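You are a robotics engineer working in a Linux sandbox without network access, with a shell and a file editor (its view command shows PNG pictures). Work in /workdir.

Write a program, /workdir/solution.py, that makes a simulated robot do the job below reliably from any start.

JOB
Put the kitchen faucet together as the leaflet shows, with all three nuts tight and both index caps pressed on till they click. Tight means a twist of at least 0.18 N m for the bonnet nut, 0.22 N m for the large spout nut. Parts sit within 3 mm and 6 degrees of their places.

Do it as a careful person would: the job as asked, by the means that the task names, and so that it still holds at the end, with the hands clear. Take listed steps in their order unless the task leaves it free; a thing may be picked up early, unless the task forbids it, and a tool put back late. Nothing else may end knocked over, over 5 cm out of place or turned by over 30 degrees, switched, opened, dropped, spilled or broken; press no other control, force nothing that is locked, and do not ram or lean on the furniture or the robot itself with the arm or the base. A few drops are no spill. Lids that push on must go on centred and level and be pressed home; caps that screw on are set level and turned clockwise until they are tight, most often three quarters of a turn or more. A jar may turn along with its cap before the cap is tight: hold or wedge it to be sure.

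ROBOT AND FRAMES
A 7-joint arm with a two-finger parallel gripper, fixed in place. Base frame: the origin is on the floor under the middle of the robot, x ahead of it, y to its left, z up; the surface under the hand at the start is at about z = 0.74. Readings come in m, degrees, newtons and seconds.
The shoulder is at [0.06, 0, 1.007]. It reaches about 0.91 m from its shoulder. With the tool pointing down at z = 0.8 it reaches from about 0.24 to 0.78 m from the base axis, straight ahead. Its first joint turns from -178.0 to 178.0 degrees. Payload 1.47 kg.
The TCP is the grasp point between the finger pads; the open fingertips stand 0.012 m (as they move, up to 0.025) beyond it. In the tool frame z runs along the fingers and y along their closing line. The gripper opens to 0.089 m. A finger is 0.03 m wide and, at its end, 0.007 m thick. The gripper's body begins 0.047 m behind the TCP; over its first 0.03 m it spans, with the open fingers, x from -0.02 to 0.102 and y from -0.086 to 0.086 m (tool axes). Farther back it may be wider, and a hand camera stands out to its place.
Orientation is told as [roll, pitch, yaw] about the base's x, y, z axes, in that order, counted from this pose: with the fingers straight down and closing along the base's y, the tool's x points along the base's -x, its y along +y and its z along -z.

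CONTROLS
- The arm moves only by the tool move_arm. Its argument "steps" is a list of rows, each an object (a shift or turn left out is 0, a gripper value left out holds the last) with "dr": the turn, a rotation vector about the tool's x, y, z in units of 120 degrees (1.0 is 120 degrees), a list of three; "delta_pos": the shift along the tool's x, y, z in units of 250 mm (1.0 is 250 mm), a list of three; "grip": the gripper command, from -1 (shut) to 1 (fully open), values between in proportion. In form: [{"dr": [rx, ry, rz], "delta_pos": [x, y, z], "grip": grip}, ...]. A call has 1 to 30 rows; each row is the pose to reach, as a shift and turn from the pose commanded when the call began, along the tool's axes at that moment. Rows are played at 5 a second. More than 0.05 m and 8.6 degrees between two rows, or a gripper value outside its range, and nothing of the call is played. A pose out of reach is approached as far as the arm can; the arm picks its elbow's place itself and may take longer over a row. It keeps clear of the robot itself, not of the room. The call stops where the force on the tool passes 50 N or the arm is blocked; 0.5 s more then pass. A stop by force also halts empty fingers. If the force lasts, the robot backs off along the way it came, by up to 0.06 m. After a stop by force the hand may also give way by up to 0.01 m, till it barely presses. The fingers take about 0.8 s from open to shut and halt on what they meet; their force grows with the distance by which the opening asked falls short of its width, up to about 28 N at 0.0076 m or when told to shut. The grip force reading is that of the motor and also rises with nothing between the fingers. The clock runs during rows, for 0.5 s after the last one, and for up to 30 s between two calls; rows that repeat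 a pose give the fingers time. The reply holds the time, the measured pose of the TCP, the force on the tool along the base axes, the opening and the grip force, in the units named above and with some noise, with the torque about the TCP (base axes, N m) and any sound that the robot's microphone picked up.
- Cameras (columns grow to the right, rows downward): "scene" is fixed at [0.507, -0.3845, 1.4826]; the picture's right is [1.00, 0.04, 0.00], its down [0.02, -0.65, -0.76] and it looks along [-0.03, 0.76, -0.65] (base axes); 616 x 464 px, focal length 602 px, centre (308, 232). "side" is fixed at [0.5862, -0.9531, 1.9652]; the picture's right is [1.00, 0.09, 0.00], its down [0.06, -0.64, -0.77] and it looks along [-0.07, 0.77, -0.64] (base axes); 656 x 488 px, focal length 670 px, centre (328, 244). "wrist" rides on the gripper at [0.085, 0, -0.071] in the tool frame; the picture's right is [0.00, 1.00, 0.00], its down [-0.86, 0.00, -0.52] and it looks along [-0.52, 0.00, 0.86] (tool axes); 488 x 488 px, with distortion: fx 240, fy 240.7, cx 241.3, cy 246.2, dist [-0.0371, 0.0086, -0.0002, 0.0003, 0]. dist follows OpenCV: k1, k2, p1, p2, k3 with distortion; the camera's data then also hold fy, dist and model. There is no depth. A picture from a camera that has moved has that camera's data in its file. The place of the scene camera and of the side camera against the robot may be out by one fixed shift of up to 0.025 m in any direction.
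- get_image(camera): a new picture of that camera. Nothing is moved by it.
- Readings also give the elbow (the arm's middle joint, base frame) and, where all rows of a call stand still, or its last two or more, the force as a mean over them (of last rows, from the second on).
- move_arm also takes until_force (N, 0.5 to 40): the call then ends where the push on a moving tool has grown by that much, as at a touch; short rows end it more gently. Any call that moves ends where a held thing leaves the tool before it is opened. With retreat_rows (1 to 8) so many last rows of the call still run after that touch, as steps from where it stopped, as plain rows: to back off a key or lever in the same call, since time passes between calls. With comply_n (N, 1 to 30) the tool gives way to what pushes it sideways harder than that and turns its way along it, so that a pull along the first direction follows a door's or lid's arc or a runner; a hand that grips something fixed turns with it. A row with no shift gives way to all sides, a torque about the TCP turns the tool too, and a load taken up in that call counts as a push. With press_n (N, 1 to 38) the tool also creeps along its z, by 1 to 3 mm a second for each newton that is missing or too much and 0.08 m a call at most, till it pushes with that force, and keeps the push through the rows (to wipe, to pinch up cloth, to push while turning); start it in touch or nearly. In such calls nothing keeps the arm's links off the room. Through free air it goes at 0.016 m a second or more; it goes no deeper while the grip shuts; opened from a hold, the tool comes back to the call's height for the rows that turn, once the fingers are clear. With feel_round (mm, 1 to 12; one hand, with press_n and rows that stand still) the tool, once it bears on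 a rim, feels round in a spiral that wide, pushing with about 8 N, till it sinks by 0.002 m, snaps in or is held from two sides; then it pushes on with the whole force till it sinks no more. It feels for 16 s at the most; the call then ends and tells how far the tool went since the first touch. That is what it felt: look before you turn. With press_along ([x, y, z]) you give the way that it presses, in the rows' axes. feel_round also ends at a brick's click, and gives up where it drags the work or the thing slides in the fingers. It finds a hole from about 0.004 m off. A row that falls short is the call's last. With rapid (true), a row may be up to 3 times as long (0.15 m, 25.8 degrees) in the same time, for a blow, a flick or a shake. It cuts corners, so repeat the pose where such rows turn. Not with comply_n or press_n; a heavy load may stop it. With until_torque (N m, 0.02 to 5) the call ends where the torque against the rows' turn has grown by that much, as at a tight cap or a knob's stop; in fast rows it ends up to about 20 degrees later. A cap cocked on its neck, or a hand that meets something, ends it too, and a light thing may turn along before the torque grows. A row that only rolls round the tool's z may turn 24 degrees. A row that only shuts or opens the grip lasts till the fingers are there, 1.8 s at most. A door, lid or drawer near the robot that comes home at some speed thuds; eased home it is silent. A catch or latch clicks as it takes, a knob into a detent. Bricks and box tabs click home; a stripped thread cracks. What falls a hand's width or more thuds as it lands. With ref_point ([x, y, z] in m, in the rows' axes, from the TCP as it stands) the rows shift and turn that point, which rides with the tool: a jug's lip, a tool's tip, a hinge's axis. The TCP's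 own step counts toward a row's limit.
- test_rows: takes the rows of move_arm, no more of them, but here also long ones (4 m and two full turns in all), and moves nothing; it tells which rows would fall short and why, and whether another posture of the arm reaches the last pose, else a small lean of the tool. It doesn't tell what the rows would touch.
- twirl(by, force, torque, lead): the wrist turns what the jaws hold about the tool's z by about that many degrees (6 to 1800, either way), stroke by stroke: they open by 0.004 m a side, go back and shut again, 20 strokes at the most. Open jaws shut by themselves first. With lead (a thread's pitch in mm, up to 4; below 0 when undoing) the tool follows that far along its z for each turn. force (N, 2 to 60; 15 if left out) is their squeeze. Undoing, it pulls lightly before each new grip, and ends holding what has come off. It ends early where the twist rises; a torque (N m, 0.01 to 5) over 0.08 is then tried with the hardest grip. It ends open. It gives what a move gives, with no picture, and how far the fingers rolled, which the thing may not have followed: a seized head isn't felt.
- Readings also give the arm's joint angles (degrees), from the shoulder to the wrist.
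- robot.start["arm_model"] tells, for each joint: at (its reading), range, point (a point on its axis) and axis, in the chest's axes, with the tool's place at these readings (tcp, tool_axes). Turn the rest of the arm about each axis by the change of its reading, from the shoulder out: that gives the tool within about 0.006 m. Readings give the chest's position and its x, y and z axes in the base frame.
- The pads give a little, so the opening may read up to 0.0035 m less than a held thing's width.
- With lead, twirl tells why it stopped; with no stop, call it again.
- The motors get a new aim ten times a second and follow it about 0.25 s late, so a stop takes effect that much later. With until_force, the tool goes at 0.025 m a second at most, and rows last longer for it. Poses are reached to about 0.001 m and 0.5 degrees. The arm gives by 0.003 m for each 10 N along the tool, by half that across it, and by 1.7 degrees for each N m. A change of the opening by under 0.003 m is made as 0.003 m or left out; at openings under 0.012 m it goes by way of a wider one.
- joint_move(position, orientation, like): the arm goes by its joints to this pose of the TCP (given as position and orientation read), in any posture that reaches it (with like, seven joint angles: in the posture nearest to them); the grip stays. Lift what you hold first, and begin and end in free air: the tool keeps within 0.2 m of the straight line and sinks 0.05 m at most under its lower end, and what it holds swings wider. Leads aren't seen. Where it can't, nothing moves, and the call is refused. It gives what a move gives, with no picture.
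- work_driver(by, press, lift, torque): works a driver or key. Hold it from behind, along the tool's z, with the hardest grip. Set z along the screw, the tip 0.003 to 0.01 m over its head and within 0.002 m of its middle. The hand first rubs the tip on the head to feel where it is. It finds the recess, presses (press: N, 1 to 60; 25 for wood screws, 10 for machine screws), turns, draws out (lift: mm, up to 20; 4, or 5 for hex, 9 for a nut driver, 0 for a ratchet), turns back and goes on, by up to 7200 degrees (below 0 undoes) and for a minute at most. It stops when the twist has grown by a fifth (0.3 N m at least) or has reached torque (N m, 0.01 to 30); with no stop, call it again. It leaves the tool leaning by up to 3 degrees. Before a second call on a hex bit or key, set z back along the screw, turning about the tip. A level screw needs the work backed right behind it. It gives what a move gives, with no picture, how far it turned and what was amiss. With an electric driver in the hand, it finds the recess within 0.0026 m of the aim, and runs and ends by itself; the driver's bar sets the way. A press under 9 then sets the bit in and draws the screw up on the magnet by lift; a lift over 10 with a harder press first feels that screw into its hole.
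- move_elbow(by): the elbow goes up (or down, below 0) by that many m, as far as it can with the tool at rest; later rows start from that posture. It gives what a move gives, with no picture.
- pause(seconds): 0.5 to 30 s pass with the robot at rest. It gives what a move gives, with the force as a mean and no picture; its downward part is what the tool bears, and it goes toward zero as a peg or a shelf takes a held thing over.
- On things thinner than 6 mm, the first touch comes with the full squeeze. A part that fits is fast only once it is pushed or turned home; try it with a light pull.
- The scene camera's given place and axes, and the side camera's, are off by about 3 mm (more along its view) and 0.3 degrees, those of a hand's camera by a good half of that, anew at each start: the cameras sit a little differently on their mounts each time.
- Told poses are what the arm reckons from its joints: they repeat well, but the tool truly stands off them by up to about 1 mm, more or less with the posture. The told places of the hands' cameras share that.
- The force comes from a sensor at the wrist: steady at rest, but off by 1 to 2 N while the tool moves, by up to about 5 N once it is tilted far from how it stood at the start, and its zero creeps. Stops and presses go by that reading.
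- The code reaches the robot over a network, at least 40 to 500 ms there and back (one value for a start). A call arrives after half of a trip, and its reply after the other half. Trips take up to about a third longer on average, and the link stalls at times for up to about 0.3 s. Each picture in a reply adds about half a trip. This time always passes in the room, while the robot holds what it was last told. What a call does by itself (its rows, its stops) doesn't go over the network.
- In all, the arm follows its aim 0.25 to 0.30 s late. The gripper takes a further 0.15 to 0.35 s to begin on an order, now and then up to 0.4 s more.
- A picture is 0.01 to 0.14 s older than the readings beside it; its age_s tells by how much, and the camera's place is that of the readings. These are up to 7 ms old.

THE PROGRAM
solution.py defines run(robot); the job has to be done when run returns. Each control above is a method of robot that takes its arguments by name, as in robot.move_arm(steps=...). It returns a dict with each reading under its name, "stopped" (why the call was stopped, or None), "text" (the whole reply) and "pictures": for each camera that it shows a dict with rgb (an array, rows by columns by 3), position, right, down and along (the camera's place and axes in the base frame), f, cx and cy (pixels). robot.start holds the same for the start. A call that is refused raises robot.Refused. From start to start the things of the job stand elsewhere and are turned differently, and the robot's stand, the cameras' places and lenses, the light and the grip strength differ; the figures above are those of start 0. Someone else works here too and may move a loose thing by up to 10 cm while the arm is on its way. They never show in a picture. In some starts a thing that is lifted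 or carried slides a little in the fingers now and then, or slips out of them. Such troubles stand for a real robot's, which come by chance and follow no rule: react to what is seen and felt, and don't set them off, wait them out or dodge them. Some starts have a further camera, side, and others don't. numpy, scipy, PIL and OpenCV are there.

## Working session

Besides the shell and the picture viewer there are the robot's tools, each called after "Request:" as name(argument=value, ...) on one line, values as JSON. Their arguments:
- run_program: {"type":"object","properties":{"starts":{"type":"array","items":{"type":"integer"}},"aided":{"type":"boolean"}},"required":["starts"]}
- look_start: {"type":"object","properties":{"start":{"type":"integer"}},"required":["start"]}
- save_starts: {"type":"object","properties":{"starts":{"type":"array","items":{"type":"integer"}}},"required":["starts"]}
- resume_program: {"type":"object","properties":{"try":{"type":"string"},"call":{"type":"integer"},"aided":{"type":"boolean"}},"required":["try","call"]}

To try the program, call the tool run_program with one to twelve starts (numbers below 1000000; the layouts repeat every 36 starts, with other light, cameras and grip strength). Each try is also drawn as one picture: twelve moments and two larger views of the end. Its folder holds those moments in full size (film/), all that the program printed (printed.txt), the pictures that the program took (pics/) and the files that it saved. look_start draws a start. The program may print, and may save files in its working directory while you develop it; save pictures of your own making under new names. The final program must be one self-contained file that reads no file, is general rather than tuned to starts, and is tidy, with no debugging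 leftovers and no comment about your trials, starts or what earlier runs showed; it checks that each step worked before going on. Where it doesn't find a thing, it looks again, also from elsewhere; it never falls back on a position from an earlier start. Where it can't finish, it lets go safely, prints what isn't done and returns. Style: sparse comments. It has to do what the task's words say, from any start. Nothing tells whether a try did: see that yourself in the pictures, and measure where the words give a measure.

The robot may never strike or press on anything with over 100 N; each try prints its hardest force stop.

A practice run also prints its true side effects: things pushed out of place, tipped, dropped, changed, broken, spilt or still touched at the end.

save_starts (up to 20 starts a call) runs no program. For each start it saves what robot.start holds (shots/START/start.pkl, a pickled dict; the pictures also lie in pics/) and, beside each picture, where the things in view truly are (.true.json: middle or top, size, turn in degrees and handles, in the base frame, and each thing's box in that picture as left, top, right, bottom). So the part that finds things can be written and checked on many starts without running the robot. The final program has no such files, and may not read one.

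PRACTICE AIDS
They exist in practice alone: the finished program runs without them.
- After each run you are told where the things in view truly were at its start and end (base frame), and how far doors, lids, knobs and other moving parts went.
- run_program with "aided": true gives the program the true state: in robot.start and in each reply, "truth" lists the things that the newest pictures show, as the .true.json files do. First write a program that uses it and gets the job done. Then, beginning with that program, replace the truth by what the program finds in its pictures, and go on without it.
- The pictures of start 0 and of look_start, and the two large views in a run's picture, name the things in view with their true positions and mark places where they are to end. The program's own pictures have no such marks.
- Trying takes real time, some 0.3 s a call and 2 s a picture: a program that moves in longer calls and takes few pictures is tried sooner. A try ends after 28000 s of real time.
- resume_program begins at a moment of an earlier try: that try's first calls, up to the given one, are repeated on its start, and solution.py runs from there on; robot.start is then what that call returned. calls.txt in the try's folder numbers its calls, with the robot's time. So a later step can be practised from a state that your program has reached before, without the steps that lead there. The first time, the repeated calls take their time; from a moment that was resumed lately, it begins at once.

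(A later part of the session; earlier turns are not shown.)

```bash
cd /workdir && cat src/e_arm.py src/f_bench.py
```

```text
# ---------------------------------------------------------------- the arm

class Arm:
    def __init__(self, robot):
        self.robot, self.sounds = robot, []
        self.note(robot.start)

    def note(self, reply):
        turn = Rotation.from_euler('xyz', reply['orientation'], degrees=True).as_matrix()
        self.tool = Frame(reply['position'], turn @ TOOL_AT_ZERO)
        self.force, self.torque = np.array(reply['force']), np.array(reply['ft_torque'])
        self.width, self.joints = reply['width'], np.array(reply['joint angles'])
        self.elbow, self.stopped, self.text = np.array(reply['elbow']), reply['stopped'], reply['text']
        self.sounds += [row for row in self.text.splitlines() if row.startswith('heard')]

    @property
    def pose(self):
        across = self.tool.R[:, 1]
        ahead = np.cross(UP, across)
        tilt = np.degrees(np.arctan2(self.tool.axis @ ahead, -self.tool.axis[2]))
        return pose_of(self.tool.p, heading(ahead), tilt)

    def play(self, frames, **options):
        """Passes through tool frames until they are done or the arm is stopped."""
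        for first in range(0, len(frames), 30):
            rows = []
            for frame in frames[first:first + 30]:
                step = self.tool.inverse() @ frame
                rows.append({'delta_pos': (step.p / 0.25).tolist(),
                             'dr': (Rotation.from_matrix(step.R).as_rotvec(degrees=True) / 120).tolist()})
            self.note(self.robot.move_arm(steps=rows, **options))
            if self.stopped or 'out of reach' in self.text:
                break

    def glide(self, goal, step=0.02, **options):
        """Goes straight to a tool frame."""
        shift = goal.p - self.tool.p
        turn = Rotation.from_matrix(goal.R @ self.tool.R.T).as_rotvec(degrees=True)
        n = int(max(np.linalg.norm(shift) / step, np.linalg.norm(turn) / 6)) + 1
        frames = [Frame(self.tool.p + shift * k / n, spin(turn, k / n) @ self.tool.R) for k in range(1, n + 1)]
        self.play(frames + frames[-1:], **options)

    def follow(self, path):
        for goal in path:
            self.play([tool_at(pose) for pose in between(self.pose, goal, 0.04, 7.0)[1:]])
            if self.stopped:
                raise Failed(f'the arm was stopped: {self.stopped}')
            if np.linalg.norm(self.tool.p - goal[:3]) > 0.006 or np.abs(self.pose - goal)[3:].max() > 3:
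                raise Failed('the arm fell short')

    def grip(self, width):
        self.note(self.robot.move_arm(steps=[{'grip': float(np.clip(2 * width / OPEN - 1, -1, 1))}]))

    def press(self, force, rows=10, **options):
        down = (-UP @ self.tool.R).tolist()
        self.note(self.robot.move_arm(steps=[{}] * rows, press_n=force, press_along=down, **options))

    def rest(self):
        self.note(self.robot.pause(seconds=0.5))

    def raise_elbow(self):
        sag = elbow_and_wrist(self.pose[None])[0][0, 2] - self.elbow[2]
        if sag > 0.02:
            self.note(self.robot.move_elbow(by=float(sag)))

    def unwind(self, pose):
        tool = tool_at(pose)
        radial = heading(tool.p - SHOULDER)
        angles = Rotation.from_matrix(tool.R @ TOOL_AT_ZERO).as_euler('xyz', degrees=True)
        like = [float(radial), 0, 0, 110, 0, 80, float(radial - pose[3])]
        self.note(self.robot.joint_move(position=tool.p.tolist(), orientation=angles.tolist(), like=like))

    def picture(self, camera='wrist'):
        return self.robot.get_image(camera=camera)['pictures'][camera]


# ---------------------------------------------------------------- what lies where

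class Part:
    def __init__(self, shape, frame, score=0.0):
        self.shape, self.frame, self.score = shape, frame, score
        self.port = None

    @property
    def loose(self):
        return self.port is None and self.shape is not SPOUT


def rest_frames(shape, point, level):
    """The ways a part can rest on a surface: upright, upside down and on its side."""
    rolls = (0, 15, 30, 45) if shape.hexagon else (0,)
    tipped = spin([0, 1, 0], shape.side_lean)
    groups = [[spin(UP, a) for a in rolls], [spin(UP, a) @ spin([0, 1, 0], 180) for a in rolls],
              [spin(UP, a) @ tipped for a in range(0, 360, 15)]]
    return [[Frame(np.r_[point[:2], level + shape.drop(R)], R) for R in group] for group in groups]


class Bench:
    CELL = 0.0025

    def __init__(self, deck, views):
        self.fixtures, self.parts = {DECK: deck}, []
        self.ticks = np.arange(-0.5, 0.5, self.CELL), np.arange(-0.3, 0.28, self.CELL)
        bare = self.cells(0)[30:90:3, 80:320:3].reshape(-1, 3)
        wood = np.log(np.concatenate([view.at(view.image, view.pixels(bare[view.sees(bare)])) for view in views]) + 8)
        self.wood = np.median(wood, axis=0)
        self.wood_tint = np.median(wood[:, :2] - wood[:, 1:], axis=0)

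    @property
    def deck(self):
        return self.fixtures[DECK]

    @property
    def level(self):
        return self.deck.p[2] - DECK.height

    def port(self, name):
        return self.deck.out([DECK.ports[name][0], 0, 0])

    def cells(self, height):
        x, y = np.meshgrid(*self.ticks)
        return self.deck.out(np.stack([x, y, np.full_like(x, height - DECK.height)], -1))

    def solids(self, without=()):
        things = [(shape, frame) for shape, frame in self.fixtures.items()]
        things += [(part.shape, part.frame) for part in self.parts if part not in without and part.frame]
        return [solid for shape, frame in things for solid in shape.solids(frame)]

    def tints(self, pixels):
        """How well pixels match each colour of part, with the table as the white balance."""
        log = np.log(pixels + 8)
        red = log[..., 0] - log[..., 1] - self.wood_tint[0] + 0.28
        yellow = log[..., 1] - log[..., 2] - self.wood_tint[1] + 0.36
        light = log[..., 1] - self.wood[1]
        plain = np.clip((0.46 - np.abs(red + yellow)) / 0.15, 0, 1) * (np.abs(red - yellow) < 0.25)
        return {'red': np.clip((red - yellow - 0.2) / 0.2, 0, 1), 'blue': np.clip((-red - yellow - 0.08) / 0.18, 0, 1),
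                'metal': plain, 'white': plain * np.clip(1 + (light + 0.3) / 0.5, 0, 1),
                'black': np.maximum(plain, light < -1.1) * np.clip(-light / 0.3, 0, 1)}

    def unhidden(self, view):
        """The view without the pixels in which something large may stand before the table."""
        view = copy.copy(view)
        view.clear = view.clear.copy()
        for solid in self.solids([part for part in self.parts if part.loose]):
            view.hide(solid.corners())
        return view

    def sweep(self, shape, views, height, yaws):
        """Frames at which a flat outline best matches the edges at that height, over the whole table."""
        cells, field, seen = self.cells(height), 0, 0
        for view in views:
            pixels = view.pixels(cells).astype('f4')
            image = cv2.remap(view.image, pixels[..., 0], pixels[..., 1], cv2.INTER_LINEAR)
            slant = ((cv2.Sobel(image, -1, 1, 0) + 1j * cv2.Sobel(image, -1, 0, 1)) ** 2).sum(-1) / 64
            mask = cv2.erode(view.at(self.unhidden(view).clear, pixels), np.ones((3, 3)))
            field, seen = field + mask * slant / (np.abs(slant) + 150), seen + mask
        field = field / np.maximum(seen, 2)
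        layers = [cv2.GaussianBlur(layer.astype('f4'), (0, 0), 0.8) for layer in (field.real, field.imag)]
        edges, found = shape.outline(UP), []
        half = int(np.linalg.norm(edges[:, :2], axis=1).max() / self.CELL) + 2
        for yaw in yaws:
            turn = spin(UP, yaw)
            columns, rows = np.rint(edges[:, :3] @ turn.T / self.CELL + half).astype(int).T[:2]
            kernel = np.zeros((2 * half + 1, 2 * half + 1), complex)
            kernel[rows, columns] = -np.exp(2j * np.radians(heading(edges[:, 3:] @ turn.T)))
            score = sum(cv2.filter2D(layer, -1, weights.astype('f4'), borderType=cv2.BORDER_CONSTANT)
                        for layer, weights in zip(layers, (kernel.real, kernel.imag)))
            cell = np.unravel_index(score.argmax(), score.shape)
            found.append((score[cell], Frame(cells[cell], self.deck.R @ turn)))
        return [frame for _, frame in sorted(found, key=lambda pair: -pair[0])[:4]]

    def find_fixtures(self, views):
        """Finds the leaflet, the two wooden blocks and the spout; returns whether all were there."""
        self.fixtures = {DECK: self.deck}
        footprint = Block(2 * LEAFLET.half_width, 0.185, 0)
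        guesses = {LEAFLET: lambda: [frame @ Frame([0, -0.0925, 0]) for frame in self.sweep(footprint, views, 0, range(-24, 25))],
                   RACK: lambda: self.sweep(RACK, views, 2 * RACK.half[2], range(0, 180, 5)),
                   SPOUT_STAND: lambda: self.sweep(SPOUT_STAND, views, 2 * SPOUT_STAND.half[2], range(0, 180, 5))}
        for shape, guess in guesses.items():
            fits = [refine(shape, frame, views, freedoms(0.005, 0.005, yaw=3), (5, 3, 2)) for frame in guess()]
            best = max(fits, key=lambda frame: agreement(shape, frame, views)[0])
            if agreement(shape, best, views)[0] > 0.5:
                self.fixtures[shape] = best
        return len(self.fixtures) == 4

    def find_spout(self, views):
        stand = self.fixtures[SPOUT_STAND]
        turns = [stand @ Frame([0, 0, 0], spin(UP, yaw) @ spin([1, 0, 0], 1.7)) for yaw in np.arange(0, 360, 2.5)]
        frame = max(turns, key=lambda frame: agreement(SPOUT, frame, views)[0])
        frame = refine(SPOUT, frame, views, freedoms(0.0003, 0.0003, 0, 0.3, 0.3, 2))
        return Part(SPOUT, frame, agreement(SPOUT, frame, views)[0])

    def spots(self, views, least=0.22):
        """Places on the table that have a part's colour in most of the views."""
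        layers = [(view, self.tints(view.image)) for view in views]
        spots = []
        for height in (0.008, 0.02, 0.031):
            cells = self.cells(height)
            sums, seen = dict.fromkeys(('red', 'blue', 'metal'), 0), 0
            for view, tints in layers:
                pixels = view.pixels(cells)
                open_ = view.at(view.clear, pixels)
                seen = seen + open_
                for colour in sums:
                    sums[colour] = sums[colour] + open_ * view.at(tints[colour], pixels)
            for colour, total in sums.items():
                share, size = (total / np.maximum(seen, 1)).astype('f4'), 3.6 if colour == 'metal' else 1.8
                peaks = cv2.GaussianBlur(share, (0, 0), size) - cv2.GaussianBlur(share, (0, 0), 12)
                spots += [(peaks[row, column], colour, cells[row, column])
                          for row, column in np.argwhere((peaks == maximum_filter(peaks, 9)) & (peaks > least))]
        kept = []
        for _, colour, point in sorted(spots, key=lambda spot: -spot[0]):
            if all(np.linalg.norm((point - other)[:2]) > 0.016 or colour != shade for shade, other in kept):
                kept.append((colour, point))
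        return kept

    def likeness(self, shape, frame, views):
        """How well both the outline and the colour of a part match, from 0 to 1."""
        matches = [[0.0]]
        for view in views:
            points = frame.out(shape.skin(frame.into(view.camera.p)))
            matches.append(self.tints(view.at(view.image, view.pixels(points[view.sees(points)])))[shape.colour])
        return agreement(shape, frame, views)[0] * min(np.concatenate(matches).mean() / 0.75, 1)

    def settle(self, shape, frame, views):
        """Refits a resting part without lifting it off its surface."""
        turns = shape.hexagon or 20 < lean(frame.axis) < 160
        return refine(shape, frame, views, freedoms(0.004, 0.004, yaw=8 * turns))

    def readings(self, shapes, point, views, ways=3, spread=0.009):
        """Each way that one of the shapes could rest near a point, the most like first."""
        found = []
        for shape in shapes:
            for frames in rest_frames(shape, point, self.level)[:ways]:
                frames = [frame.shifted(-(frame.axis * [1, 1, 0]) * shape.band_level) for frame in frames]
                frame = self.settle(shape, search(shape, frames, views, spread, 0.0018), views)
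                doubt = 0.85 if lean(frame.axis) > 20 else 1.0
                found.append(Part(shape, frame, doubt * self.likeness(shape, frame, views)))
        return sorted(found, key=lambda part: -part.score)

    def find_parts(self, views, shapes):
        """Finds the given loose parts; those not seen are left out."""
        views = [self.unhidden(view) for view in views]
        spots, wanted, found = self.spots(views), list(shapes), []
        for ways, enough in ((2, 0.6), (3, 0.36)):
            readings = []
            for colour, point in spots:
                if all(np.linalg.norm((point - part.frame.p)[:2]) > part.shape.radius + 0.006 for part in found):
                    facing = sorted((view for view in views if view.sees(point)),
                                    key=lambda view: np.linalg.norm(view.camera.p - point))
                    alike = [shape for shape in dict.fromkeys(shapes if ways == 2 else wanted) if shape.hue == colour]
                    readings += self.readings(alike, point, facing[:3], ways)[:1]
            for part in sorted(readings, key=lambda part: -part.score):
                apart = all(np.linalg.norm(part.frame.p - other.frame.p) > 0.8 * (part.shape.radius + other.shape.radius)
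                            for other in found)
                if part.score > enough and part.shape in wanted and apart:
                    wanted.remove(part.shape)
                    found.append(part)
        return found
```

```bash
cd /workdir && cat src/g_job.py
```

```text
# ---------------------------------------------------------------- the job

class Fit:
    """How a part is held and where it goes; heights are those of its lower end, over the port's top."""

    def __init__(self, width, hold, lowest, entry, seat, push, probe=None):
        self.width, self.hold, self.lowest = width, hold, lowest
        self.entry, self.seat, self.push, self.probe = entry, seat, push, probe


CARTRIDGE_FIT = Fit(0.008, hold=0.055, lowest=0.038, entry=0.0, seat=-0.024, push=24, probe=0.0)
CAP_FIT = Fit(0.019, hold=0.008, lowest=0.002, entry=0.050, seat=0.040, push=8, probe=0.0)
FITS = {HOT_CARTRIDGE: CARTRIDGE_FIT, COLD_CARTRIDGE: CARTRIDGE_FIT, HOT_CAP: CAP_FIT, COLD_CAP: CAP_FIT,
        BUSHING: Fit(0.0335, hold=0.0275, lowest=0.0232, entry=0.0, seat=-0.022, push=16, probe=0.019),
        BONNET_NUT: Fit(0.037, hold=0.012, lowest=0.0025, entry=0.050, seat=-0.004, push=8),
        LARGE_NUT: Fit(0.045, hold=0.011, lowest=0.0025, entry=0.010, seat=-0.004, push=8),
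        KNOB: Fit(0.046, hold=0.012, lowest=0.0025, entry=0.050, seat=0.015, push=10, probe=0.02)}
STEPS = [(HOT_CARTRIDGE, 'hot'), (COLD_CARTRIDGE, 'cold'), (BUSHING, 'middle'), (BONNET_NUT, 'hot'),
         (BONNET_NUT, 'cold'), (LARGE_NUT, 'middle'), (KNOB, 'hot'), (KNOB, 'cold'), (HOT_CAP, 'hot'),
         (COLD_CAP, 'cold'), (SPOUT, 'middle')]
EYE, SIGHT = np.array([0.085, 0, -0.071]), unit(np.array([-0.3, 0, 0.95]))
CRUISE, NUT_TRAVEL, TIGHT, SPOUT_SEAT, SPOUT_HOLD = 0.08, 0.005, 0.32, 0.013, 0.085


def pad_spot(*limits):
    """The best spot on the pad (across, from the tip) for a point; each limit is a tilt and the room under the point."""
    across, depth = np.meshgrid(np.arange(-0.012, 0.0121, 0.0005), np.arange(0.0025, 0.0161, 0.0005))
    worth = np.minimum(depth, 0.015 - np.abs(across)) + 0.1 * (depth - np.abs(across))
    for tilt, room in limits:
        sin, cos = np.sin(np.radians(tilt)), np.cos(np.radians(tilt))
        worth[0.015 * abs(sin) + across * sin + depth * cos > room + 1e-6] = -1
    best = worth.argmax()
    return (across.flat[best], depth.flat[best]) if worth.flat[best] > 0 else None


def holding(point, azimuth, tilt, width, spot):
    """The hand pose that has the point at that spot between the pads."""
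    return pose_of(point - hand_axes(azimuth, tilt) @ [spot[0], 0, tip_reach(width) - spot[1]], azimuth, tilt)


def slant(axis, azimuth):
    """The tilt of a hand at that azimuth whose fingers point down along the axis."""
    return np.degrees(np.arctan2(-axis @ spin(UP, azimuth)[:, 0], axis[2]))


def load_of(shape, in_hand):
    balls = shape.balls()
    return np.c_[in_hand.out(balls[:, :3]), balls[:, 3]]


class Grasp:
    def __init__(self, pose, above, opening, closed, cost):
        self.pose, self.above, self.opening, self.closed, self.cost = pose, above, opening, closed, cost


class Job:
    def __init__(self, robot):
        self.robot, self.arm = robot, Arm(robot)
        self.rng = np.random.default_rng(0)
        self.mount, self.bench = Frame(np.zeros(3)), None
        self.held, self.in_hand = None, None
        self.todo = list(STEPS)

    # ------------------------------------------------------------ moving and looking

    def space(self, width=None, without=(), load=None, floor=0.0):
        """Free space with a floor at some height over the table."""
        width = self.arm.width if width is None else width
        if self.bench is None or not self.bench.parts:
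            return Space([], width, floor=SHOULDER[2] + 0.008)
        column = Solid(Frame(SHOULDER - 0.15 * UP), 0.1, 0.2)
        return Space(self.bench.solids([self.held, *without]) + [column], width, load, self.bench.level + floor)

    def cruising(self, width=None):
        load = load_of(self.held.shape, self.in_hand) if self.held else None
        return self.space(width, load=load, floor=CRUISE - 0.012)

    def travel(self, goal):
        self.arm.raise_elbow()
        self.arm.follow(self.cruising().route(self.arm.pose, goal, self.rng))

    def view(self):
        view = View(self.arm.picture(), self.arm.tool, self.arm.width)
        view.correct(self.mount)
        return view

    def look(self, target, distance, swing=0, tilt=10):
        """Takes a picture of the target from the free pose nearest to the one asked."""
        radial, poses, costs = heading(target - SHOULDER), [], []
        for s, t, farther in itertools.product(range(-120, 121, 15), range(0, 51, 10), (1, 1.15, 1.3, 1.6, 2)):
            poses.append(pose_of(target - hand_axes(radial + s, t) @ (SIGHT * distance * farther + EYE), radial + s, t))
            costs.append(abs(s - swing) / 60 + abs(t - tilt) / 30 + 3 * farther)
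        costs = np.where(self.cruising().clearance(np.array(poses)) > 0.02, costs, np.inf)
        if not np.isfinite(costs.min()):
            return []
        self.travel(poses[costs.argmin()])
        return [self.view()]

    def stand_tall(self):
        """Rises over everything and takes a posture with the elbow up and the camera outward."""
        self.arm.glide(self.arm.tool.shifted(UP * max(1.13 - self.arm.tool.p[2], 0)), 0.04)
        radial = heading(self.arm.tool.p - SHOULDER)
        self.arm.unwind(pose_of(SHOULDER + spin(UP, radial) @ [0.4, 0, 0.13], radial, 0))

    def deck_guesses(self, level):
        """Where the base may be: first by the fixed cameras, then by looking round with the hand."""
        views = [View(self.robot.start['pictures'][name]) for name in ('scene', 'side') if name in self.robot.start['pictures']]
        guesses = sorted((guess for view in views for guess in brass_triples(view, level)[:2]), key=lambda guess: -guess[0])
        yield from (frame for _, frame in guesses)
        for radial in (30, -10, 70, -50, 110):
            for view in self.look(np.r_[(spin(UP, radial) @ [0.6, 0, 0])[:2], level], 0.4):
                yield from (frame for _, frame in brass_triples(view, level)[:2])

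    def find_deck(self):
        for guess in self.deck_guesses(0.74 + DECK.height):
            if guess.R[:, 1] @ (guess.p - SHOULDER) < 0:
                guess = guess @ Frame([0, 0, 0], spin(UP, 180))
            views = self.look(guess.p, 0.36)
            turns = [guess @ Frame([0, 0, z], spin(UP, yaw)) for yaw in range(-5, 6) for z in (-0.012, 0, 0.012)]
            deck = refine(DECK, search(DECK, turns, views, 0.054, 0.002), views, freedoms(0.01, 0.01, 0.01, yaw=3))
            if agreement(DECK, deck, views)[0] > 0.65:
                return deck, views
        raise Failed('the faucet base was not found')

    def overview(self, deck, shift=0.0):
        stations = [(-0.28, -0.12, 0, 10), (-0.3, 0.06, 0, 20), (-0.16, 0.02, -70, 20), (0, -0.13, 0, 10),
                    (0.28, -0.12, 0, 10), (0.3, 0.07, 0, 25), (0.16, 0.02, 70, 20)]
        return [view for x, y, swing, tilt in stations
                for view in self.look(deck.out([x + shift, y + shift, -DECK.height]), 0.4, swing, tilt)]

    def study_table(self):
        self.stand_tall()
        deck, views = self.find_deck()
        for shift in (0.0, 0.05, -0.05):
            views += self.overview(deck, shift)
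            deck, self.mount = calibrate(deck, views, self.mount)
            self.bench = Bench(deck, views)
            if self.bench.find_fixtures(views):
                spout = self.bench.find_spout(views)
                if spout.score > 0.45:
                    break
        else:
            raise Failed('the leaflet, the blocks or the spout were not found')
        self.bench.parts = [spout]
        close = [view for x, swing, tilt in ((0.05, 90, 0), (0.05, 0, 0), (-0.05, 0, 0), (-0.05, -90, 0), (0, -60, 40))
                 for view in self.look(deck.out([x, 0, 0]), 0.19, swing, tilt)]
        self.bench.fixtures[DECK], self.mount = calibrate(deck, views + close, self.mount)
        self.list_parts(views)

    def list_parts(self, views):
        bench = self.bench
        bench.parts = [part for part in bench.parts if not part.loose]
        placed = [(part.shape, part.port) for part in bench.parts]
        shapes = [step[0] for step in self.todo if step[0] is not SPOUT and step not in placed]
        bench.parts += bench.find_parts(views, shapes)

    def survey(self, shift=0.0):
        """Looks over the whole table again."""
        self.arm.grip(OPEN)
        views = self.overview(self.bench.deck, shift)
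        known = self.bench.fixtures
        self.bench.find_fixtures(views)
        self.bench.fixtures = {**known, **self.bench.fixtures}
        self.list_parts(views)

    # ------------------------------------------------------------ choosing grasps

    def way_out(self, space, pose, height):
        """The clearer way up to a height from a pose, straight up or back along the fingers: its gap and its end."""
        fingers = tool_at(pose).axis
        rise = max(height, 0.02)
        ends = [moved(pose, UP * rise - fingers * [1, 1, 0] / -fingers[2] * rise * share) for share in (0, 0.4, 1)]
        gaps = [min(space.least(pose, end), space.clearance(end)[0] - 0.008) - 0.001 * k for k, end in enumerate(ends)]
        return max(gaps), ends[int(np.argmax(gaps))]

    def port_pose(self, shape, in_hand, port):
        """The hand pose that seats a held part upright on a port, and its cost; None if there is none."""
        fit = FITS[shape]
        tilt = np.degrees(np.arctan2(in_hand.axis[0], -in_hand.axis[2]))
        middle = self.bench.port(port) + UP * (fit.seat + shape.height / 2)
        swings = np.arange(-130, 131, 10)
        poses = np.array([pose_of(middle - hand_axes(azimuth, tilt) @ in_hand.p, azimuth, tilt)
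                          for azimuth in heading(middle - SHOULDER) + swings])
        space = self.space(fit.width + 0.02, [part for part in self.bench.parts if part.port == port])
        space.solids = [solid for solid in space.solids if solid.distance(self.bench.port(port)) > 0.003]
        lifts = (0, fit.entry - fit.seat + 0.015, 0.075)
        gaps = np.min([space.clearance(moved(poses, UP * lift)) for lift in lifts], axis=0)
        costs = np.where(gaps > 0.005, np.abs(swings) / 200 + np.maximum(0.02 - gaps, 0) * 50, np.inf)
        return (poses[costs.argmin()], costs.min()) if np.isfinite(costs.min()) else None

    def grasps(self, part, final_slant=0.0):
        """Grasps that let the part be put down at the final slant, each with its hand tilt then."""
        shape, frame, fit = part.shape, part.frame, FITS[part.shape]
        point = frame.out(UP * (fit.hold - shape.height / 2))
        closed, lying = fit.width, 25 < lean(frame.axis) < 155
        if lying:
            azimuths, closed = heading(frame.axis) + np.array([0, 180]), closed * (1.155 if shape.hexagon else 1)
        elif shape.hexagon:
            azimuths = frame.yaw + np.arange(30, 390, 60)
        else:
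            azimuths = self.bench.deck.yaw + np.arange(0, 360, 10)
        rest = shape.drop(spin([0, 1, 0], final_slant)) + (fit.hold - shape.height / 2) * np.cos(np.radians(final_slant))
        found = []
        for azimuth, tilt in itertools.product(azimuths, (-25, -15, 0, 10, 20, 30, 38, 45, 53, 61)):
            own = wrap(tilt - slant(frame.axis, azimuth))
            final = wrap(own + final_slant)
            limits = [(tilt, point[2] - self.bench.level - 0.0025), (final, rest - 0.0025)]
            if final_slant == 0 or fit is CARTRIDGE_FIT:
                limits.append((own, fit.hold - fit.lowest))
            spot = pad_spot(*limits) if -62 <= final <= 62 else None
            if spot:
                found.append((holding(point, azimuth, tilt, closed, spot), final))
        return found, closed

    def choose_grasp(self, part, final_slant, then):
        """The best free grasp for which then(in_hand, final tilt) gives a cost."""
        options, closed = self.grasps(part, final_slant)
        if not options:
            return None
        poses, ranked = np.array([pose for pose, _ in options]), []
        shut = self.space(closed, [part]).clearance(poses)
        swings = np.abs(poses[:, 3] - heading(poses[:, :3] - SHOULDER))
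        for slack in (0.024, 0.011):
            space = self.space(closed + slack, [part])
            for (pose, final), gap, swing in zip(options, np.minimum(space.clearance(poses), shut), swings):
                if gap > 0.001:
                    cost = (abs(pose[4]) + abs(final)) / 60 + swing / 200 + 0.3 * (slack < 0.02) + 0.5 * (pose[4] < 0)
                    ranked.append((cost, gap, pose, final, space, closed + slack))
        best = None
        for cost, gap, pose, final, space, opening in sorted(ranked, key=lambda row: row[0] + self.squeeze(row[1])):
            if best and cost + self.squeeze(gap) >= best.cost:
                break
            in_hand = tool_at(pose).inverse() @ part.frame
            lowest = min(space.lowest(pose), part.frame.p[2] - part.shape.drop(part.frame.R))
            way, above = self.way_out(space, pose, self.bench.level + CRUISE - lowest)
            carried = self.space(closed, [part], load_of(part.shape, in_hand), floor=-1)
            free = way > 0.001 and carried.least(pose, above) > min(carried.clearance(pose)[0] - 0.001, 0.003)
            later = then(in_hand, final) if free else None
            if later is not None:
                total = cost + self.squeeze(min(gap, way + 0.002)) + later
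                if best is None or total < best.cost:
                    best = Grasp(pose, above, opening, closed, total)
        return best

    @staticmethod
    def squeeze(gap):
        return max(0.012 - gap, 0) ** 2 * 2e4

    def resting_place(self, shape, in_hand, tilt, without):
        """A hand pose that sets a held part down on a clear bit of the table, and its cost."""
        bench = self.bench
        ends = np.array([bench.deck.into(frame.p)[0] for frame in bench.fixtures.values()])
        spots = bench.deck.out([(x, y, -DECK.height) for x in np.arange(ends.min(), ends.max(), 0.025) for y in (-0.11, -0.135, -0.16)])
        space = self.space(FITS[shape].width + 0.024, without)
        room = np.min([solid.distance(spots) for solid in space.solids], axis=0)
        costs = -np.minimum(room, 0.08) * 30 + np.abs(np.linalg.norm((spots - SHOULDER)[:, :2], axis=1) - 0.5) * 2
        R = hand_axes(0, tilt) @ in_hand.R
        lying, poses, totals = 25 < lean(R[:, 2]) < 155, [], []
        for k in np.argsort(costs)[:6]:
            radial = heading(spots[k] - SHOULDER)
            for swing in range(-120, 121, 20):
                middle = spots[k] + UP * shape.drop(R)
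                poses.append(pose_of(middle - hand_axes(radial + swing, tilt) @ in_hand.p, radial + swing, tilt))
                foot = abs(wrap(swing + heading(-R[:, 2])))
                totals.append(costs[k] + 3 + abs(swing) / 300 + lying * abs(foot - 70) / 40)
        poses = np.array(poses)
        gaps = np.minimum(space.clearance(poses), space.clearance(moved(poses, UP * CRUISE)))
        totals = np.where(gaps > 0.012, totals, np.inf)
< truncated lines 271-328 >
....stopped:
            raise Failed(f'the fingers met something on the way to the {part.shape.name}')
        arm.glide(tool_at(grasp.pose))
        if agreement(part.shape, self.bench.settle(part.shape, part.frame, [view := self.view()]), [view])[0] < 0.3:
            raise Failed(f'the {part.shape.name} is not between the fingers')
        self.take(part, grasp.closed)
        arm.glide(tool_at(grasp.above))
        self.check_hold(grasp.closed)
        return final_slant

    def travel_open(self, goal, opening):
        if abs(self.arm.width - opening) > 0.003 and self.space(opening).clearance(self.arm.pose, 0)[0] > 0.005:
            self.arm.grip(opening)
        self.travel(goal)

    def take(self, part, width):
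        """Shuts the fingers; they centre the part and lay its axis along the pads."""
        self.arm.grip(0)
        if not width - 0.0035 < self.arm.width < width + 0.003:
            raise Failed(f'the {part.shape.name} was not gripped properly')
        seen = self.arm.tool.inverse() @ part.frame
        level = Rotation.align_vectors([unit(seen.axis * [1, 0, 1])], [seen.axis])[0].as_matrix()
        self.held, self.in_hand = part, Frame(seen.p * [1, 0, 1], level @ seen.R)

    def check_hold(self, width):
        if self.arm.width < width - 0.005:
            name, self.held = self.held.shape.name, None
            raise Failed(f'the {name} slipped out of the fingers')

    def look_at_load(self):
        """Follows a part that has slid in the fingers."""
        shape, tool, views = self.held.shape, self.arm.tool, [self.view()]
        slide = np.array([[0.003, 0, 0, 0, 0, 0], [0, 0, 0.003, 0, 0, 0], [0, 0, 0, 0, 0.08, 0]])
        freedom = np.c_[slide[:, :3] @ tool.R.T, slide[:, 3:] @ tool.R.T]
        frame = tool @ self.in_hand
        fitted = refine(shape, frame, views, freedom, (5, 3, 2))
        return tool.inverse() @ fitted, agreement(shape, frame, views)[0], agreement(shape, fitted, views)[0]

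    def release(self, opening, height=0.0):
        """Lets go without load and draws the hand up."""
        arm = self.arm
        if arm.force[2] > 3:
            arm.press(1, 8, comply_n=1)
        part, self.held = self.held, None
        if part:
            part.frame = arm.tool @ self.in_hand
        arm.grip(opening)
        self.withdraw(height)

    def withdraw(self, height=0.0):
        space = self.space(floor=-1)
        pose = self.arm.pose
        rise = max(self.bench.level + max(CRUISE, height) - space.lowest(pose), 0.0)
        if rise > 0:
            self.arm.glide(tool_at(moved(pose, UP * rise)), 0.03)

    def set_down(self, final_slant):
        """Rests the held part on a clear bit of the table."""
        part, arm = self.held, self.arm
        width = arm.width
        own = np.degrees(np.arctan2(self.in_hand.axis[0], -self.in_hand.axis[2]))
        place = self.resting_place(part.shape, self.in_hand, wrap(own + final_slant), [part])
        if place is None:
            raise Failed('no room to set a part down')
        self.travel(moved(place[0], UP * CRUISE))
        self.check_hold(width)
        arm.glide(tool_at(moved(place[0], UP * 0.012)))
        arm.glide(tool_at(moved(place[0], UP * -0.004)), until_force=3)
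        self.release(width + 0.024)

    def insert(self, port):
        """Seats the held part on its port and lets go."""
        part, arm = self.held, self.arm
        shape, fit, width = part.shape, FITS[part.shape], arm.width
        pose, _ = self.port_pose(shape, self.in_hand, port)
        travel = fit.entry - fit.seat
        self.travel(moved(pose, UP * (travel + 0.015)))
        self.check_hold(width)
        self.look_at_load()
        seat = tool_at(pose)
        self.sink(seat, travel, fit.push, 0.003 if fit.probe is not None else 0.002)
        self.check_hold(width)
        part.port = port
        self.release(width + 0.016, DECK.height + fit.seat + shape.height + 0.012 if fit.entry < 0.05 else DECK.height + 0.066)
        part.frame = Frame(self.bench.port(port) + UP * (fit.seat + shape.height / 2), spin(UP, pose[3] + 90))

    def sink(self, seat, travel, push, slack):
        """Lowers the tool to a frame, feeling for the hole if the load bears on a rim."""
        arm = self.arm

        def short():
            return arm.tool.p[2] - seat.p[2]

        for spiral in (3, 5):
            arm.glide(seat.shifted(UP * (travel + 0.004)))
            arm.glide(seat.shifted(UP * -0.002), until_force=2.5)
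            for _ in range(2):
                before = short()
                if before > slack:
                    arm.press(push, feel_round=spiral)
                if slack < short() < travel - 0.002:
                    arm.press(push, 14, comply_n=1.5)
                if short() < slack:
                    return
                if before - short() < 0.002:
                    break
            arm.glide(arm.tool.shifted(UP * (travel + 0.006 - short())))
        raise Failed('the part did not go into its place')

    def over_port(self, port, height, width, azimuths, sweep=0, spot=None):
        """The most upright hand pose on a port's axis that can also turn clockwise by the sweep."""
        point = self.bench.port(port) + UP * height
        space = self.space(width, [part for part in self.bench.parts if part.port == port])
        space.solids = [solid for solid in space.solids if solid.distance(self.bench.port(port)) > 0.003]
        best = np.inf, None
        for tilt, azimuth in itertools.product((0, 8, 15, 22, 30, 40), azimuths):
            poses = np.array([holding(point, azimuth - turn, tilt, width, spot(tilt)) for turn in range(0, sweep + 1, 15)])
            swing = np.abs(poses[:, 3] - heading(point - SHOULDER)).max()
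            if tilt / 10 + swing / 100 < best[0]:
                gap = space.clearance(np.r_[poses, moved(poses, UP * 0.06)]).min()
                if gap > 0.004 and tilt / 10 + swing / 100 + self.squeeze(gap) < best[0]:
                    best = tilt / 10 + swing / 100 + self.squeeze(gap), poses[0]
        if best[1] is None:
            raise Failed(f'the {port} port is out of reach')
        return best[1]

    def press_home(self, part):
        """Presses on the part's top with the fingertips and checks its height, and a cap's click."""
        arm, fit = self.arm, FITS[part.shape]
        pose = self.over_port(part.port, fit.seat + part.shape.height, fit.probe, range(0, 360, 15),
                              spot=lambda tilt: (-0.0145 * (tilt > 0), 0))
        arm.grip(fit.probe)
        self.travel(moved(pose, UP * 0.025))
        arm.glide(tool_at(moved(pose, UP * 0.008)))
        arm.glide(tool_at(moved(pose, UP * -0.004)), until_force=3)
        home = False
        for force in (16, 26, 38, 46):
            if force < 40:
                arm.press(force, 12)
            else:
                arm.glide(arm.tool.shifted(UP * -0.0025), 0.0005)
            proud = arm.tool.p[2] - pose[2]
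            if proud < -0.004:
                break
            clicked = any('snap' in sound or 'click' in sound for sound in arm.sounds)
            home = proud < 0.002 and force >= fit.push and (clicked or fit is not CAP_FIT)
            if home:
                break
        arm.glide(tool_at(moved(pose, UP * 0.03)))
        if not home:
            raise Failed(f'the {part.shape.name} is not home')

    def twist(self, centre, rest):
        """The steady torque that the hand bears about an upright axis, counted from a reading at rest."""
        readings = []
        for _ in range(3):
            self.arm.rest()
            readings.append((self.arm.torque + np.cross(self.arm.tool.p - centre, self.arm.force - rest[0]))[2] - rest[1])
        return np.mean(readings)

    def tighten(self, part):
        """Screws a nut down in strokes of one flat, until it bears the twist."""
        arm, fit, centre = self.arm, FITS[part.shape], self.bench.port(part.port)
        opening = fit.width + 0.02
        pose = self.over_port(part.port, fit.seat - NUT_TRAVEL + fit.hold + 0.002, opening, part.frame.yaw + np.arange(30, 390, 60), 75,
                              lambda tilt: pad_spot((tilt, fit.hold - 0.002)))
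        start = tool_at(pose).shifted(-tool_at(pose).axis * (tip_reach(fit.width) - tip_reach(opening)))

        def turned(degrees):
            return start.turned(spin(UP, -degrees), centre)

        arm.grip(opening)
        self.travel(moved(pose, UP * 0.06))
        arm.glide(start, until_force=6)
        if arm.stopped:
            raise Failed(f'the fingers met the {part.shape.name}')
        total, begin = 0.0, 0.0
        for _ in range(36):
            arm.glide(turned(begin))
            arm.rest()
            rest = arm.force, arm.torque[2]
            arm.grip(0)
            if abs(arm.width - fit.width) > 0.004:
                raise Failed(f'the {part.shape.name} is not on its port')
            arm.play([turned(angle) for angle in np.linspace(begin, begin + 60, 9)[1:]], until_torque=0.15)
            if arm.stopped:
                for _ in range(12):
                    twist = self.twist(centre, rest)
                    if twist > TIGHT or twist < 0.03 and _ > 3:
                        break
                    arm.play([arm.tool.turned(spin(UP, -1), centre)] * 2)
                if twist > TIGHT:
                    break
            reached = wrap(start.yaw - arm.tool.yaw)
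            total += reached - begin
            begin = wrap(reached, 60) if abs(reached - begin - 60) > 3 else begin
            arm.grip(opening)
            arm.play([turned(angle) for angle in np.linspace(reached, begin, 9)[1:]])
        else:
            raise Failed(f'the {part.shape.name} does not get tight')
        part.frame = part.frame.shifted(-UP * NUT_TRAVEL)
        arm.play([arm.tool.turned(spin(UP, 0.5), centre)])
        arm.grip(opening)
        self.withdraw(DECK.height + 0.066)
        if total < 360:
            raise Failed(f'the {part.shape.name} jammed')

    # ------------------------------------------------------------ the spout

    def spout_grasp(self, spout, seated):
        """A grasp of the riser from the side that is free both where the spout is and where it goes."""
        best = None
        others = self.space(0.05, [spout])
        itself = Space(SPOUT.solids(spout.frame), 0.05)
        for tilt, azimuth in itertools.product(range(35, 81, 5), spout.frame.yaw + np.arange(0, 360, 10)):
            poses = [holding(frame.out(UP * SPOUT_HOLD), azimuth + frame.yaw - spout.frame.yaw, tilt, 0.02, (0, 0.017))
                     for frame in (spout.frame, seated)]
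            backs = [moved(pose, -0.075 * tool_at(pose).axis) for pose in poses]
            stations = np.array(poses + backs + [moved(pose, UP * 0.06) for pose in poses])
            gap = others.clearance(stations).min()
            if gap > 0.004:
                gap = min(gap, itself.least(poses[0], backs[0]))
                cost = abs(tilt - 60) / 40 + self.squeeze(gap) + np.abs(stations[:, 3] - heading(stations[:, :3] - SHOULDER)).max() / 150
                if gap > 0.004 and (best is None or cost < best[0]):
                    best = cost, poses, backs
        if best is None:
            raise Failed('the spout cannot be gripped')
        return best[1:]

    def fit_spout(self):
        arm, bench = self.arm, self.bench
        spout = next(part for part in bench.parts if part.shape is SPOUT)
        seated = Frame(bench.port('middle') + UP * SPOUT_SEAT, bench.deck.R)
        arm.grip(0.05)
        views = self.look(spout.frame.out([0, -0.03, 0.08]), 0.26, 0, 20)
        (grip, _), (back, _) = self.spout_grasp(spout, seated)
        self.travel(back)
        spout.frame = refine(SPOUT, spout.frame, views + [self.view()], freedoms(0.0003, 0.0003, 0, 0.3, 0.3, 2))
        upright = Frame(spout.frame.p, spin(UP, spout.frame.yaw))
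        hold = upright.inverse() @ tool_at(holding(upright.out(UP * SPOUT_HOLD), *grip[3:], 0.02, (0, 0.017)))
        arm.glide(spout.frame @ hold, until_force=6)
        arm.glide(spout.frame @ hold)
        self.take(spout, 0.02)
        self.in_hand = hold.inverse()
        arm.glide(arm.tool.shifted(spout.frame.axis * 0.05), until_force=20)
        seat = seated @ hold
        self.travel(moved(self.arm_pose(seat), UP * (SPOUT.foot + 0.02)))
        self.check_hold(0.02)
        self.look_at_load()
        self.sink(seat, SPOUT.foot, 12, 0.002)
        arm.press(16, 12, comply_n=1.5)
        arm.press(1, 8, comply_n=1)
        spout.frame, spout.port, self.held = seated, 'middle', None
        arm.grip(0.05)
        arm.glide(arm.tool.shifted(-0.075 * arm.tool.axis))
        views = [self.view()] + self.look(seated.out([0, -0.03, 0.08]), 0.26, 0, 20)
        spout.frame = refine(SPOUT, seated @ Frame([0, 0, 0], spin([1, 0, 0], 2.5)), views, freedoms(0.0005, 0.0005, 0.002, 1, 1, 5), (8, 5, 3, 2))

    @staticmethod
    def arm_pose(tool):
        ahead = np.cross(UP, tool.R[:, 1])
        return pose_of(tool.p, heading(ahead), np.degrees(np.arctan2(tool.axis @ ahead, -tool.axis[2])))

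    # ------------------------------------------------------------ the steps

    def assemble(self, shape, port):
        if shape is SPOUT:
            return self.fit_spout()
        part = next((part for part in self.bench.parts if (part.shape, part.port) == (shape, port)), None)
        if part is None:
            loose = [part for part in self.bench.parts if part.shape is shape and part.loose]
            if not loose:
                raise Failed(f'the {shape.name} was not found')
            part = min(loose, key=lambda part: np.linalg.norm(part.frame.p - self.bench.port(port)))
            for _ in range(4):
                final_slant = self.pick(part, port)
                if final_slant is None:
                    break
                self.set_down(final_slant)
            else:
                raise Failed(f'the {shape.name} could not be turned upright')
            self.arm.sounds.clear()
            self.insert(port)
        if shape.hexagon:
            self.tighten(part)
        else:
            self.press_home(part)

    def recover(self, attempt):
        if self.held:
            self.withdraw()
            self.set_down(0)
        else:
            self.withdraw(0.16)
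        self.survey(0.04 * ((attempt + 1) % 3 - 1))

    def run(self):
        self.study_table()
        while self.todo:
            for attempt in range(5):
                try:
                    self.assemble(*self.todo[0])
                    break
                except Failed as trouble:
                    print(f'{trouble}; trying again')
                    self.recover(attempt)
            else:
                raise Failed('too many tries')
            self.todo.pop(0)


def run(robot):
    job = Job(robot)
    try:
        job.run()
    except Failed as trouble:
        print(f'Stopped: {trouble}. Not done: ' + ', '.join(f'{shape.name} ({port})' for shape, port in job.todo))
```

```bash
cd /workdir && sed -n 268,332p src/g_job.py; cat dev.py tools.py t6.py t8.py
```

```text
        poses = np.array(poses)
        gaps = np.minimum(space.clearance(poses), space.clearance(moved(poses, UP * CRUISE)))
        totals = np.where(gaps > 0.012, totals, np.inf)
        return (poses[totals.argmin()], totals.min()) if np.isfinite(totals.min()) else None

    def plan(self, part, port):
        """A grasp that takes the part to its port; or else one, with a slant, to set it down better."""
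        def cost_of(place):
            costs = {}

            def then(in_hand, final):
                if round(final) not in costs:
                    found = place(in_hand, final)
                    costs[round(final)] = found and found[1]
                return costs[round(final)]
            return then

        grasp = self.choose_grasp(part, 0, cost_of(lambda in_hand, _: self.port_pose(part.shape, in_hand, port)))
        if grasp:
            return grasp, None
        for final_slant in (0, part.shape.side_lean, -part.shape.side_lean):
            grasp = self.choose_grasp(part, final_slant, cost_of(
                lambda in_hand, final: self.resting_place(part.shape, in_hand, final, [part])))
            if grasp:
                return grasp, final_slant
        raise Failed(f'the {part.shape.name} cannot be gripped where it lies')

    # ------------------------------------------------------------ handling

    def spot_again(self, part, views):
        """Refits a part to new pictures; raises if it, or something near it, has been moved."""
        bench = self.bench
        views = [bench.unhidden(view) for view in views]
        point = part.frame.out(UP * part.shape.band_level)
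        best = bench.readings([part.shape], point, views, spread=0.007)[0]
        if best.score < 0.35:
            raise Failed(f'the {part.shape.name} is not where it was')
        part.frame, part.score = best.frame, best.score
        for colour, spot in bench.spots(views, 0.45):
            known = any(np.linalg.norm((spot - other.frame.p)[:2]) < other.shape.radius + 0.022 for other in bench.parts if other.loose)
            if not known and np.linalg.norm(spot - point) < 0.08 and self.stranger(colour, spot, views):
                raise Failed('a part has been moved')

    def stranger(self, colour, spot, views):
        shapes = [part.shape for part in self.bench.parts if part.loose and part.shape.hue == colour]
        return any(reading.score > 0.6 for reading in self.bench.readings(dict.fromkeys(shapes), spot, views, 1))

    def pick(self, part, port):
        """Takes a loose part; returns None if it can go straight to its port, else the slant to rest it at."""
        arm = self.arm
        for _ in range(3):
            grasp, final_slant = self.plan(part, port)
            if np.linalg.norm(grasp.above[:3] - arm.tool.p) < 0.012 and np.abs(grasp.above - arm.pose)[3:].max() < 12:
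                break
            self.travel_open(grasp.above, grasp.opening)
            self.spot_again(part, [self.view()])
        arm.grip(grasp.opening)
        near = grasp.pose + (grasp.above - grasp.pose) * 0.6
        arm.glide(tool_at(near))
        arm.glide(tool_at(grasp.pose), until_force=6)
        if arm.stopped:
            raise Failed(f'the fingers met something on the way to the {part.shape.name}')
        arm.glide(tool_at(grasp.pose))
        if agreement(part.shape, self.bench.settle(part.shape, part.frame, [view := self.view()]), [view])[0] < 0.3:
            raise Failed(f'the {part.shape.name} is not between the fingers')
import sys; sys.path.insert(0,'/workdir')
from core import *
def true_deck(T):
    S=[t for t in T if 'goose' in t['name']][0]; R=spin(UP,S['yaw'])
    return Frame(np.r_[(R@[-0.279,0.04,0]+S['centre'])[:2],.74],R)
import pickle,glob,time
from tools import save,grid as tile,up
np.set_printoptions(suppress=True,linewidth=200,precision=4)
def load(d):
    D=pickle.load(open(d+'/data.pkl','rb')); V=[]
    for c in D['views']:
        v=View(c,Frame(c['p'],c['R']),c['w']); v.tag=c['tag']; v.rgb=c['rgb']; V.append(v)
    return Frame(*D['deck']).shifted([0,0,.078]),D['truth'],V
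def draw(v,items,centre=None,half=50,s=3):
    im=up(v.rgb,s).copy()
    for sh,fr in items:
        for u in v.edges(sh,fr)[1]: cv2.circle(im,tuple(np.rint((u+.5)*s-.5).astype(int).tolist()),1,(0,255,0),-1)
    if centre is None: return im
    u=((v.pixels(centre))*s).astype(int).clip(0,488*s); h=half*s
    return np.pad(im,((h,h),(h,h),(0,0)))[u[1]:u[1]+2*h,u[0]:u[0]+2*h]
def loadc(d):
    _,T,V=load(d); p,R,mp,mR=pickle.load(open(d+'/cal.pkl','rb'))
    for v in V: v.correct(Frame(mp,mR))
    return Frame(p,R),T,V
NAMES={'hot cartridge':HOT_CARTRIDGE,'cold cartridge':COLD_CARTRIDGE,'spout bushing':BUSHING,'bonnet nut':BONNET_NUT,'large spout nut':LARGE_NUT,'faucet knob':KNOB,'hot index cap':HOT_CAP,'cold index cap':COLD_CAP}
def true_parts(T):
    return [(NAMES[t['name']],Frame(t['centre'],spin(UP,t['yaw'])),t) for t in T if t['name'] in NAMES]
import pickle, json, numpy as np, cv2
from PIL import Image
def st(i): return pickle.load(open(f'/workdir/shots/{i}/start.pkl','rb'))
def save(a,n): Image.fromarray(a).save(f'/workdir/tmp/{n}.png')
def grid(ims,c):
    h=max(i.shape[0] for i in ims); w=max(i.shape[1] for i in ims)
    r=(len(ims)+c-1)//c
    o=np.zeros((r*h,c*w,3),np.uint8)
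    for k,i in enumerate(ims): o[k//c*h:k//c*h+i.shape[0],k%c*w:k%c*w+i.shape[1]]=i
    return o
def up(a,s): return cv2.resize(a,None,fx=s,fy=s,interpolation=cv2.INTER_CUBIC)
def truth(i):
    T={}
    import glob
    for f in sorted(glob.glob(f'/workdir/shots/{i}/pics/*.true.json')):
        for t in json.load(open(f))['things']:
            T[(t['name'],tuple(t['centre']))]=t
    return list(T.values())
def pk(run,n):
    import glob
    d=glob.glob(f'/workdir/runs/{run:03d}_*')[0]
    o,p,R=pickle.load(open(f'{d}/{n}.pkl','rb'))
    c=list(o['pictures'].values())[0]; c['p']=p; c['R']=R; c['truth']=o.get('truth')
    return c
from dev import *
ALL=[HOT_CARTRIDGE,COLD_CARTRIDGE,BUSHING,BONNET_NUT,BONNET_NUT,LARGE_NUT,KNOB,KNOB,HOT_CAP,COLD_CAP]
for d in sorted(glob.glob(sys.argv[1])):
    deck,T,V=loadc(d); S=[v for v in V if v.tag in 's']; t=time.time()
    B=Bench(deck,S); ok=B.find_fixtures(S); t1=time.time()
    sp=B.find_spout(S); B.parts.append(sp); t2=time.time()
    print(d,ok,[(type(s).__name__,(deck.into(f.p)[:2]*1e3).round().tolist(),round(wrap(f.yaw-deck.yaw,180),1),agreement(s,f,S)[0].round(2)) for s,f in B.fixtures.items()][1:],'spout',round(sp.frame.yaw-deck.yaw,1),deck.R.T@sp.frame.axis,sp.score.round(2))
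    n=len(B.spots(S)); P=B.find_parts(S,ALL); out=[]
    for sh,fr,tt in true_parts(T):
        c=[p for p in P if p.shape is sh and np.linalg.norm(p.frame.p-fr.p)<.01]
        vs=sorted([v for v in S if v.at(B.unhidden(v),v.pixels(fr.p))],key=lambda v:np.linalg.norm(v.camera.p-fr.p))[:3]
        R=B.readings([s for s in set(ALL) if s.colour==sh.colour or {s.colour,sh.colour}<={'metal','black','white'}],fr.p,vs)
        out.append('%s %s/%s%.0f %.2f'%(sh.name,'%.2f'%c[0].score if c and abs(lean(c[0].frame.axis)-tt['tilt'])<20 else 'MISS',R[1].shape.name,lean(R[1].frame.axis),R[1].score))
    print('   ',n,'spots',', '.join(out),'t %.1f %.1f %.1f'%(t1-t,t2-t1,time.time()-t2))
# offline grasp planning on the true layouts
from dev import *
import tools
def world(i):
    T=tools.truth(i); deck=true_deck(T); S=[t for t in T if 'goose' in t['name']][0]
    deck=deck.shifted([0,0,.078]); J=Job.__new__(Job); J.held=None; J.rng=np.random.default_rng(0)
    B=J.bench=Bench.__new__(Bench); L=[t for t in T if 'leaf' in t['name']]
    lx=deck.into(L[0]['centre'])[0] if L else 0
    B.fixtures={DECK:deck,LEAFLET:deck@Frame([lx,.083,-.078]),RACK:deck@Frame([-.28,-.035,-.053]),SPOUT_STAND:deck@Frame([.28,.015,-.04])}
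    B.parts=[Part(SPOUT,deck@Frame([.28,.015,-.04],spin([1,0,0],1.8)))]
    for sh,fr,t in true_parts(T):
        if t['tilt']>45: fr=Frame(fr.p,spin(UP,t['yaw'])@spin([0,1,0],81))
        else: fr.p[2]=.74+sh.height/2
        B.parts.append(Part(sh,fr))
    return J
if __name__=='__main__':
  for i in eval(sys.argv[1]):
    J=world(i); out=[]; t0=time.time()
    for sh,port in STEPS:
        try:
            if sh is SPOUT:
                sp=J.bench.parts[0]; P,_=J.spout_grasp(sp,Frame(J.bench.port('middle')+UP*.013,J.bench.deck.R)); out.append('sp %d/%d'%(wrap(P[0][3]-J.bench.deck.yaw-90),P[0][4])); continue
            L=[p for p in J.bench.parts if p.shape is sh and p.loose]
            if not L: out.append('?'); continue
            p=min(L,key=lambda part: np.linalg.norm(part.frame.p-J.bench.port(port)))
            try:
                g,fs=J.plan(p,port); gap=J.space(g.opening,[p]).least(g.pose,g.above)
                out.append('%d/%d%s%s'%(g.pose[3]-heading(g.pose[:3]-SHOULDER),g.pose[4],'' if gap>.008 else '(%.0f)'%(gap*1e3),'' if fs is None else 'S%d'%fs))
            except Failed as e: out.append('FAIL[%s %s]'%(sh.name,J.bench.deck.into(p.frame.p)[:2].round(3)))
            f=FITS[sh]; p.port=port; p.frame=Frame(J.bench.port(port)+UP*(f.seat+sh.height/2))
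            if sh.hexagon: q=J.over_port(port,.005,f.width+.02,np.arange(30,390,60),75,lambda t:pad_spot((t,f.hold-.002)))
            else: q=J.over_port(port,f.seat+sh.height,f.probe,range(0,360,15),spot=lambda t:(-.0145*(t>0),0))
            if q[4]: out[-1]+='^%d'%q[4]
        except Failed as e: out.append('FAIL '+str(e))
    print(i,' '.join(out),'%.0fs'%(time.time()-t0),flush=True)
```

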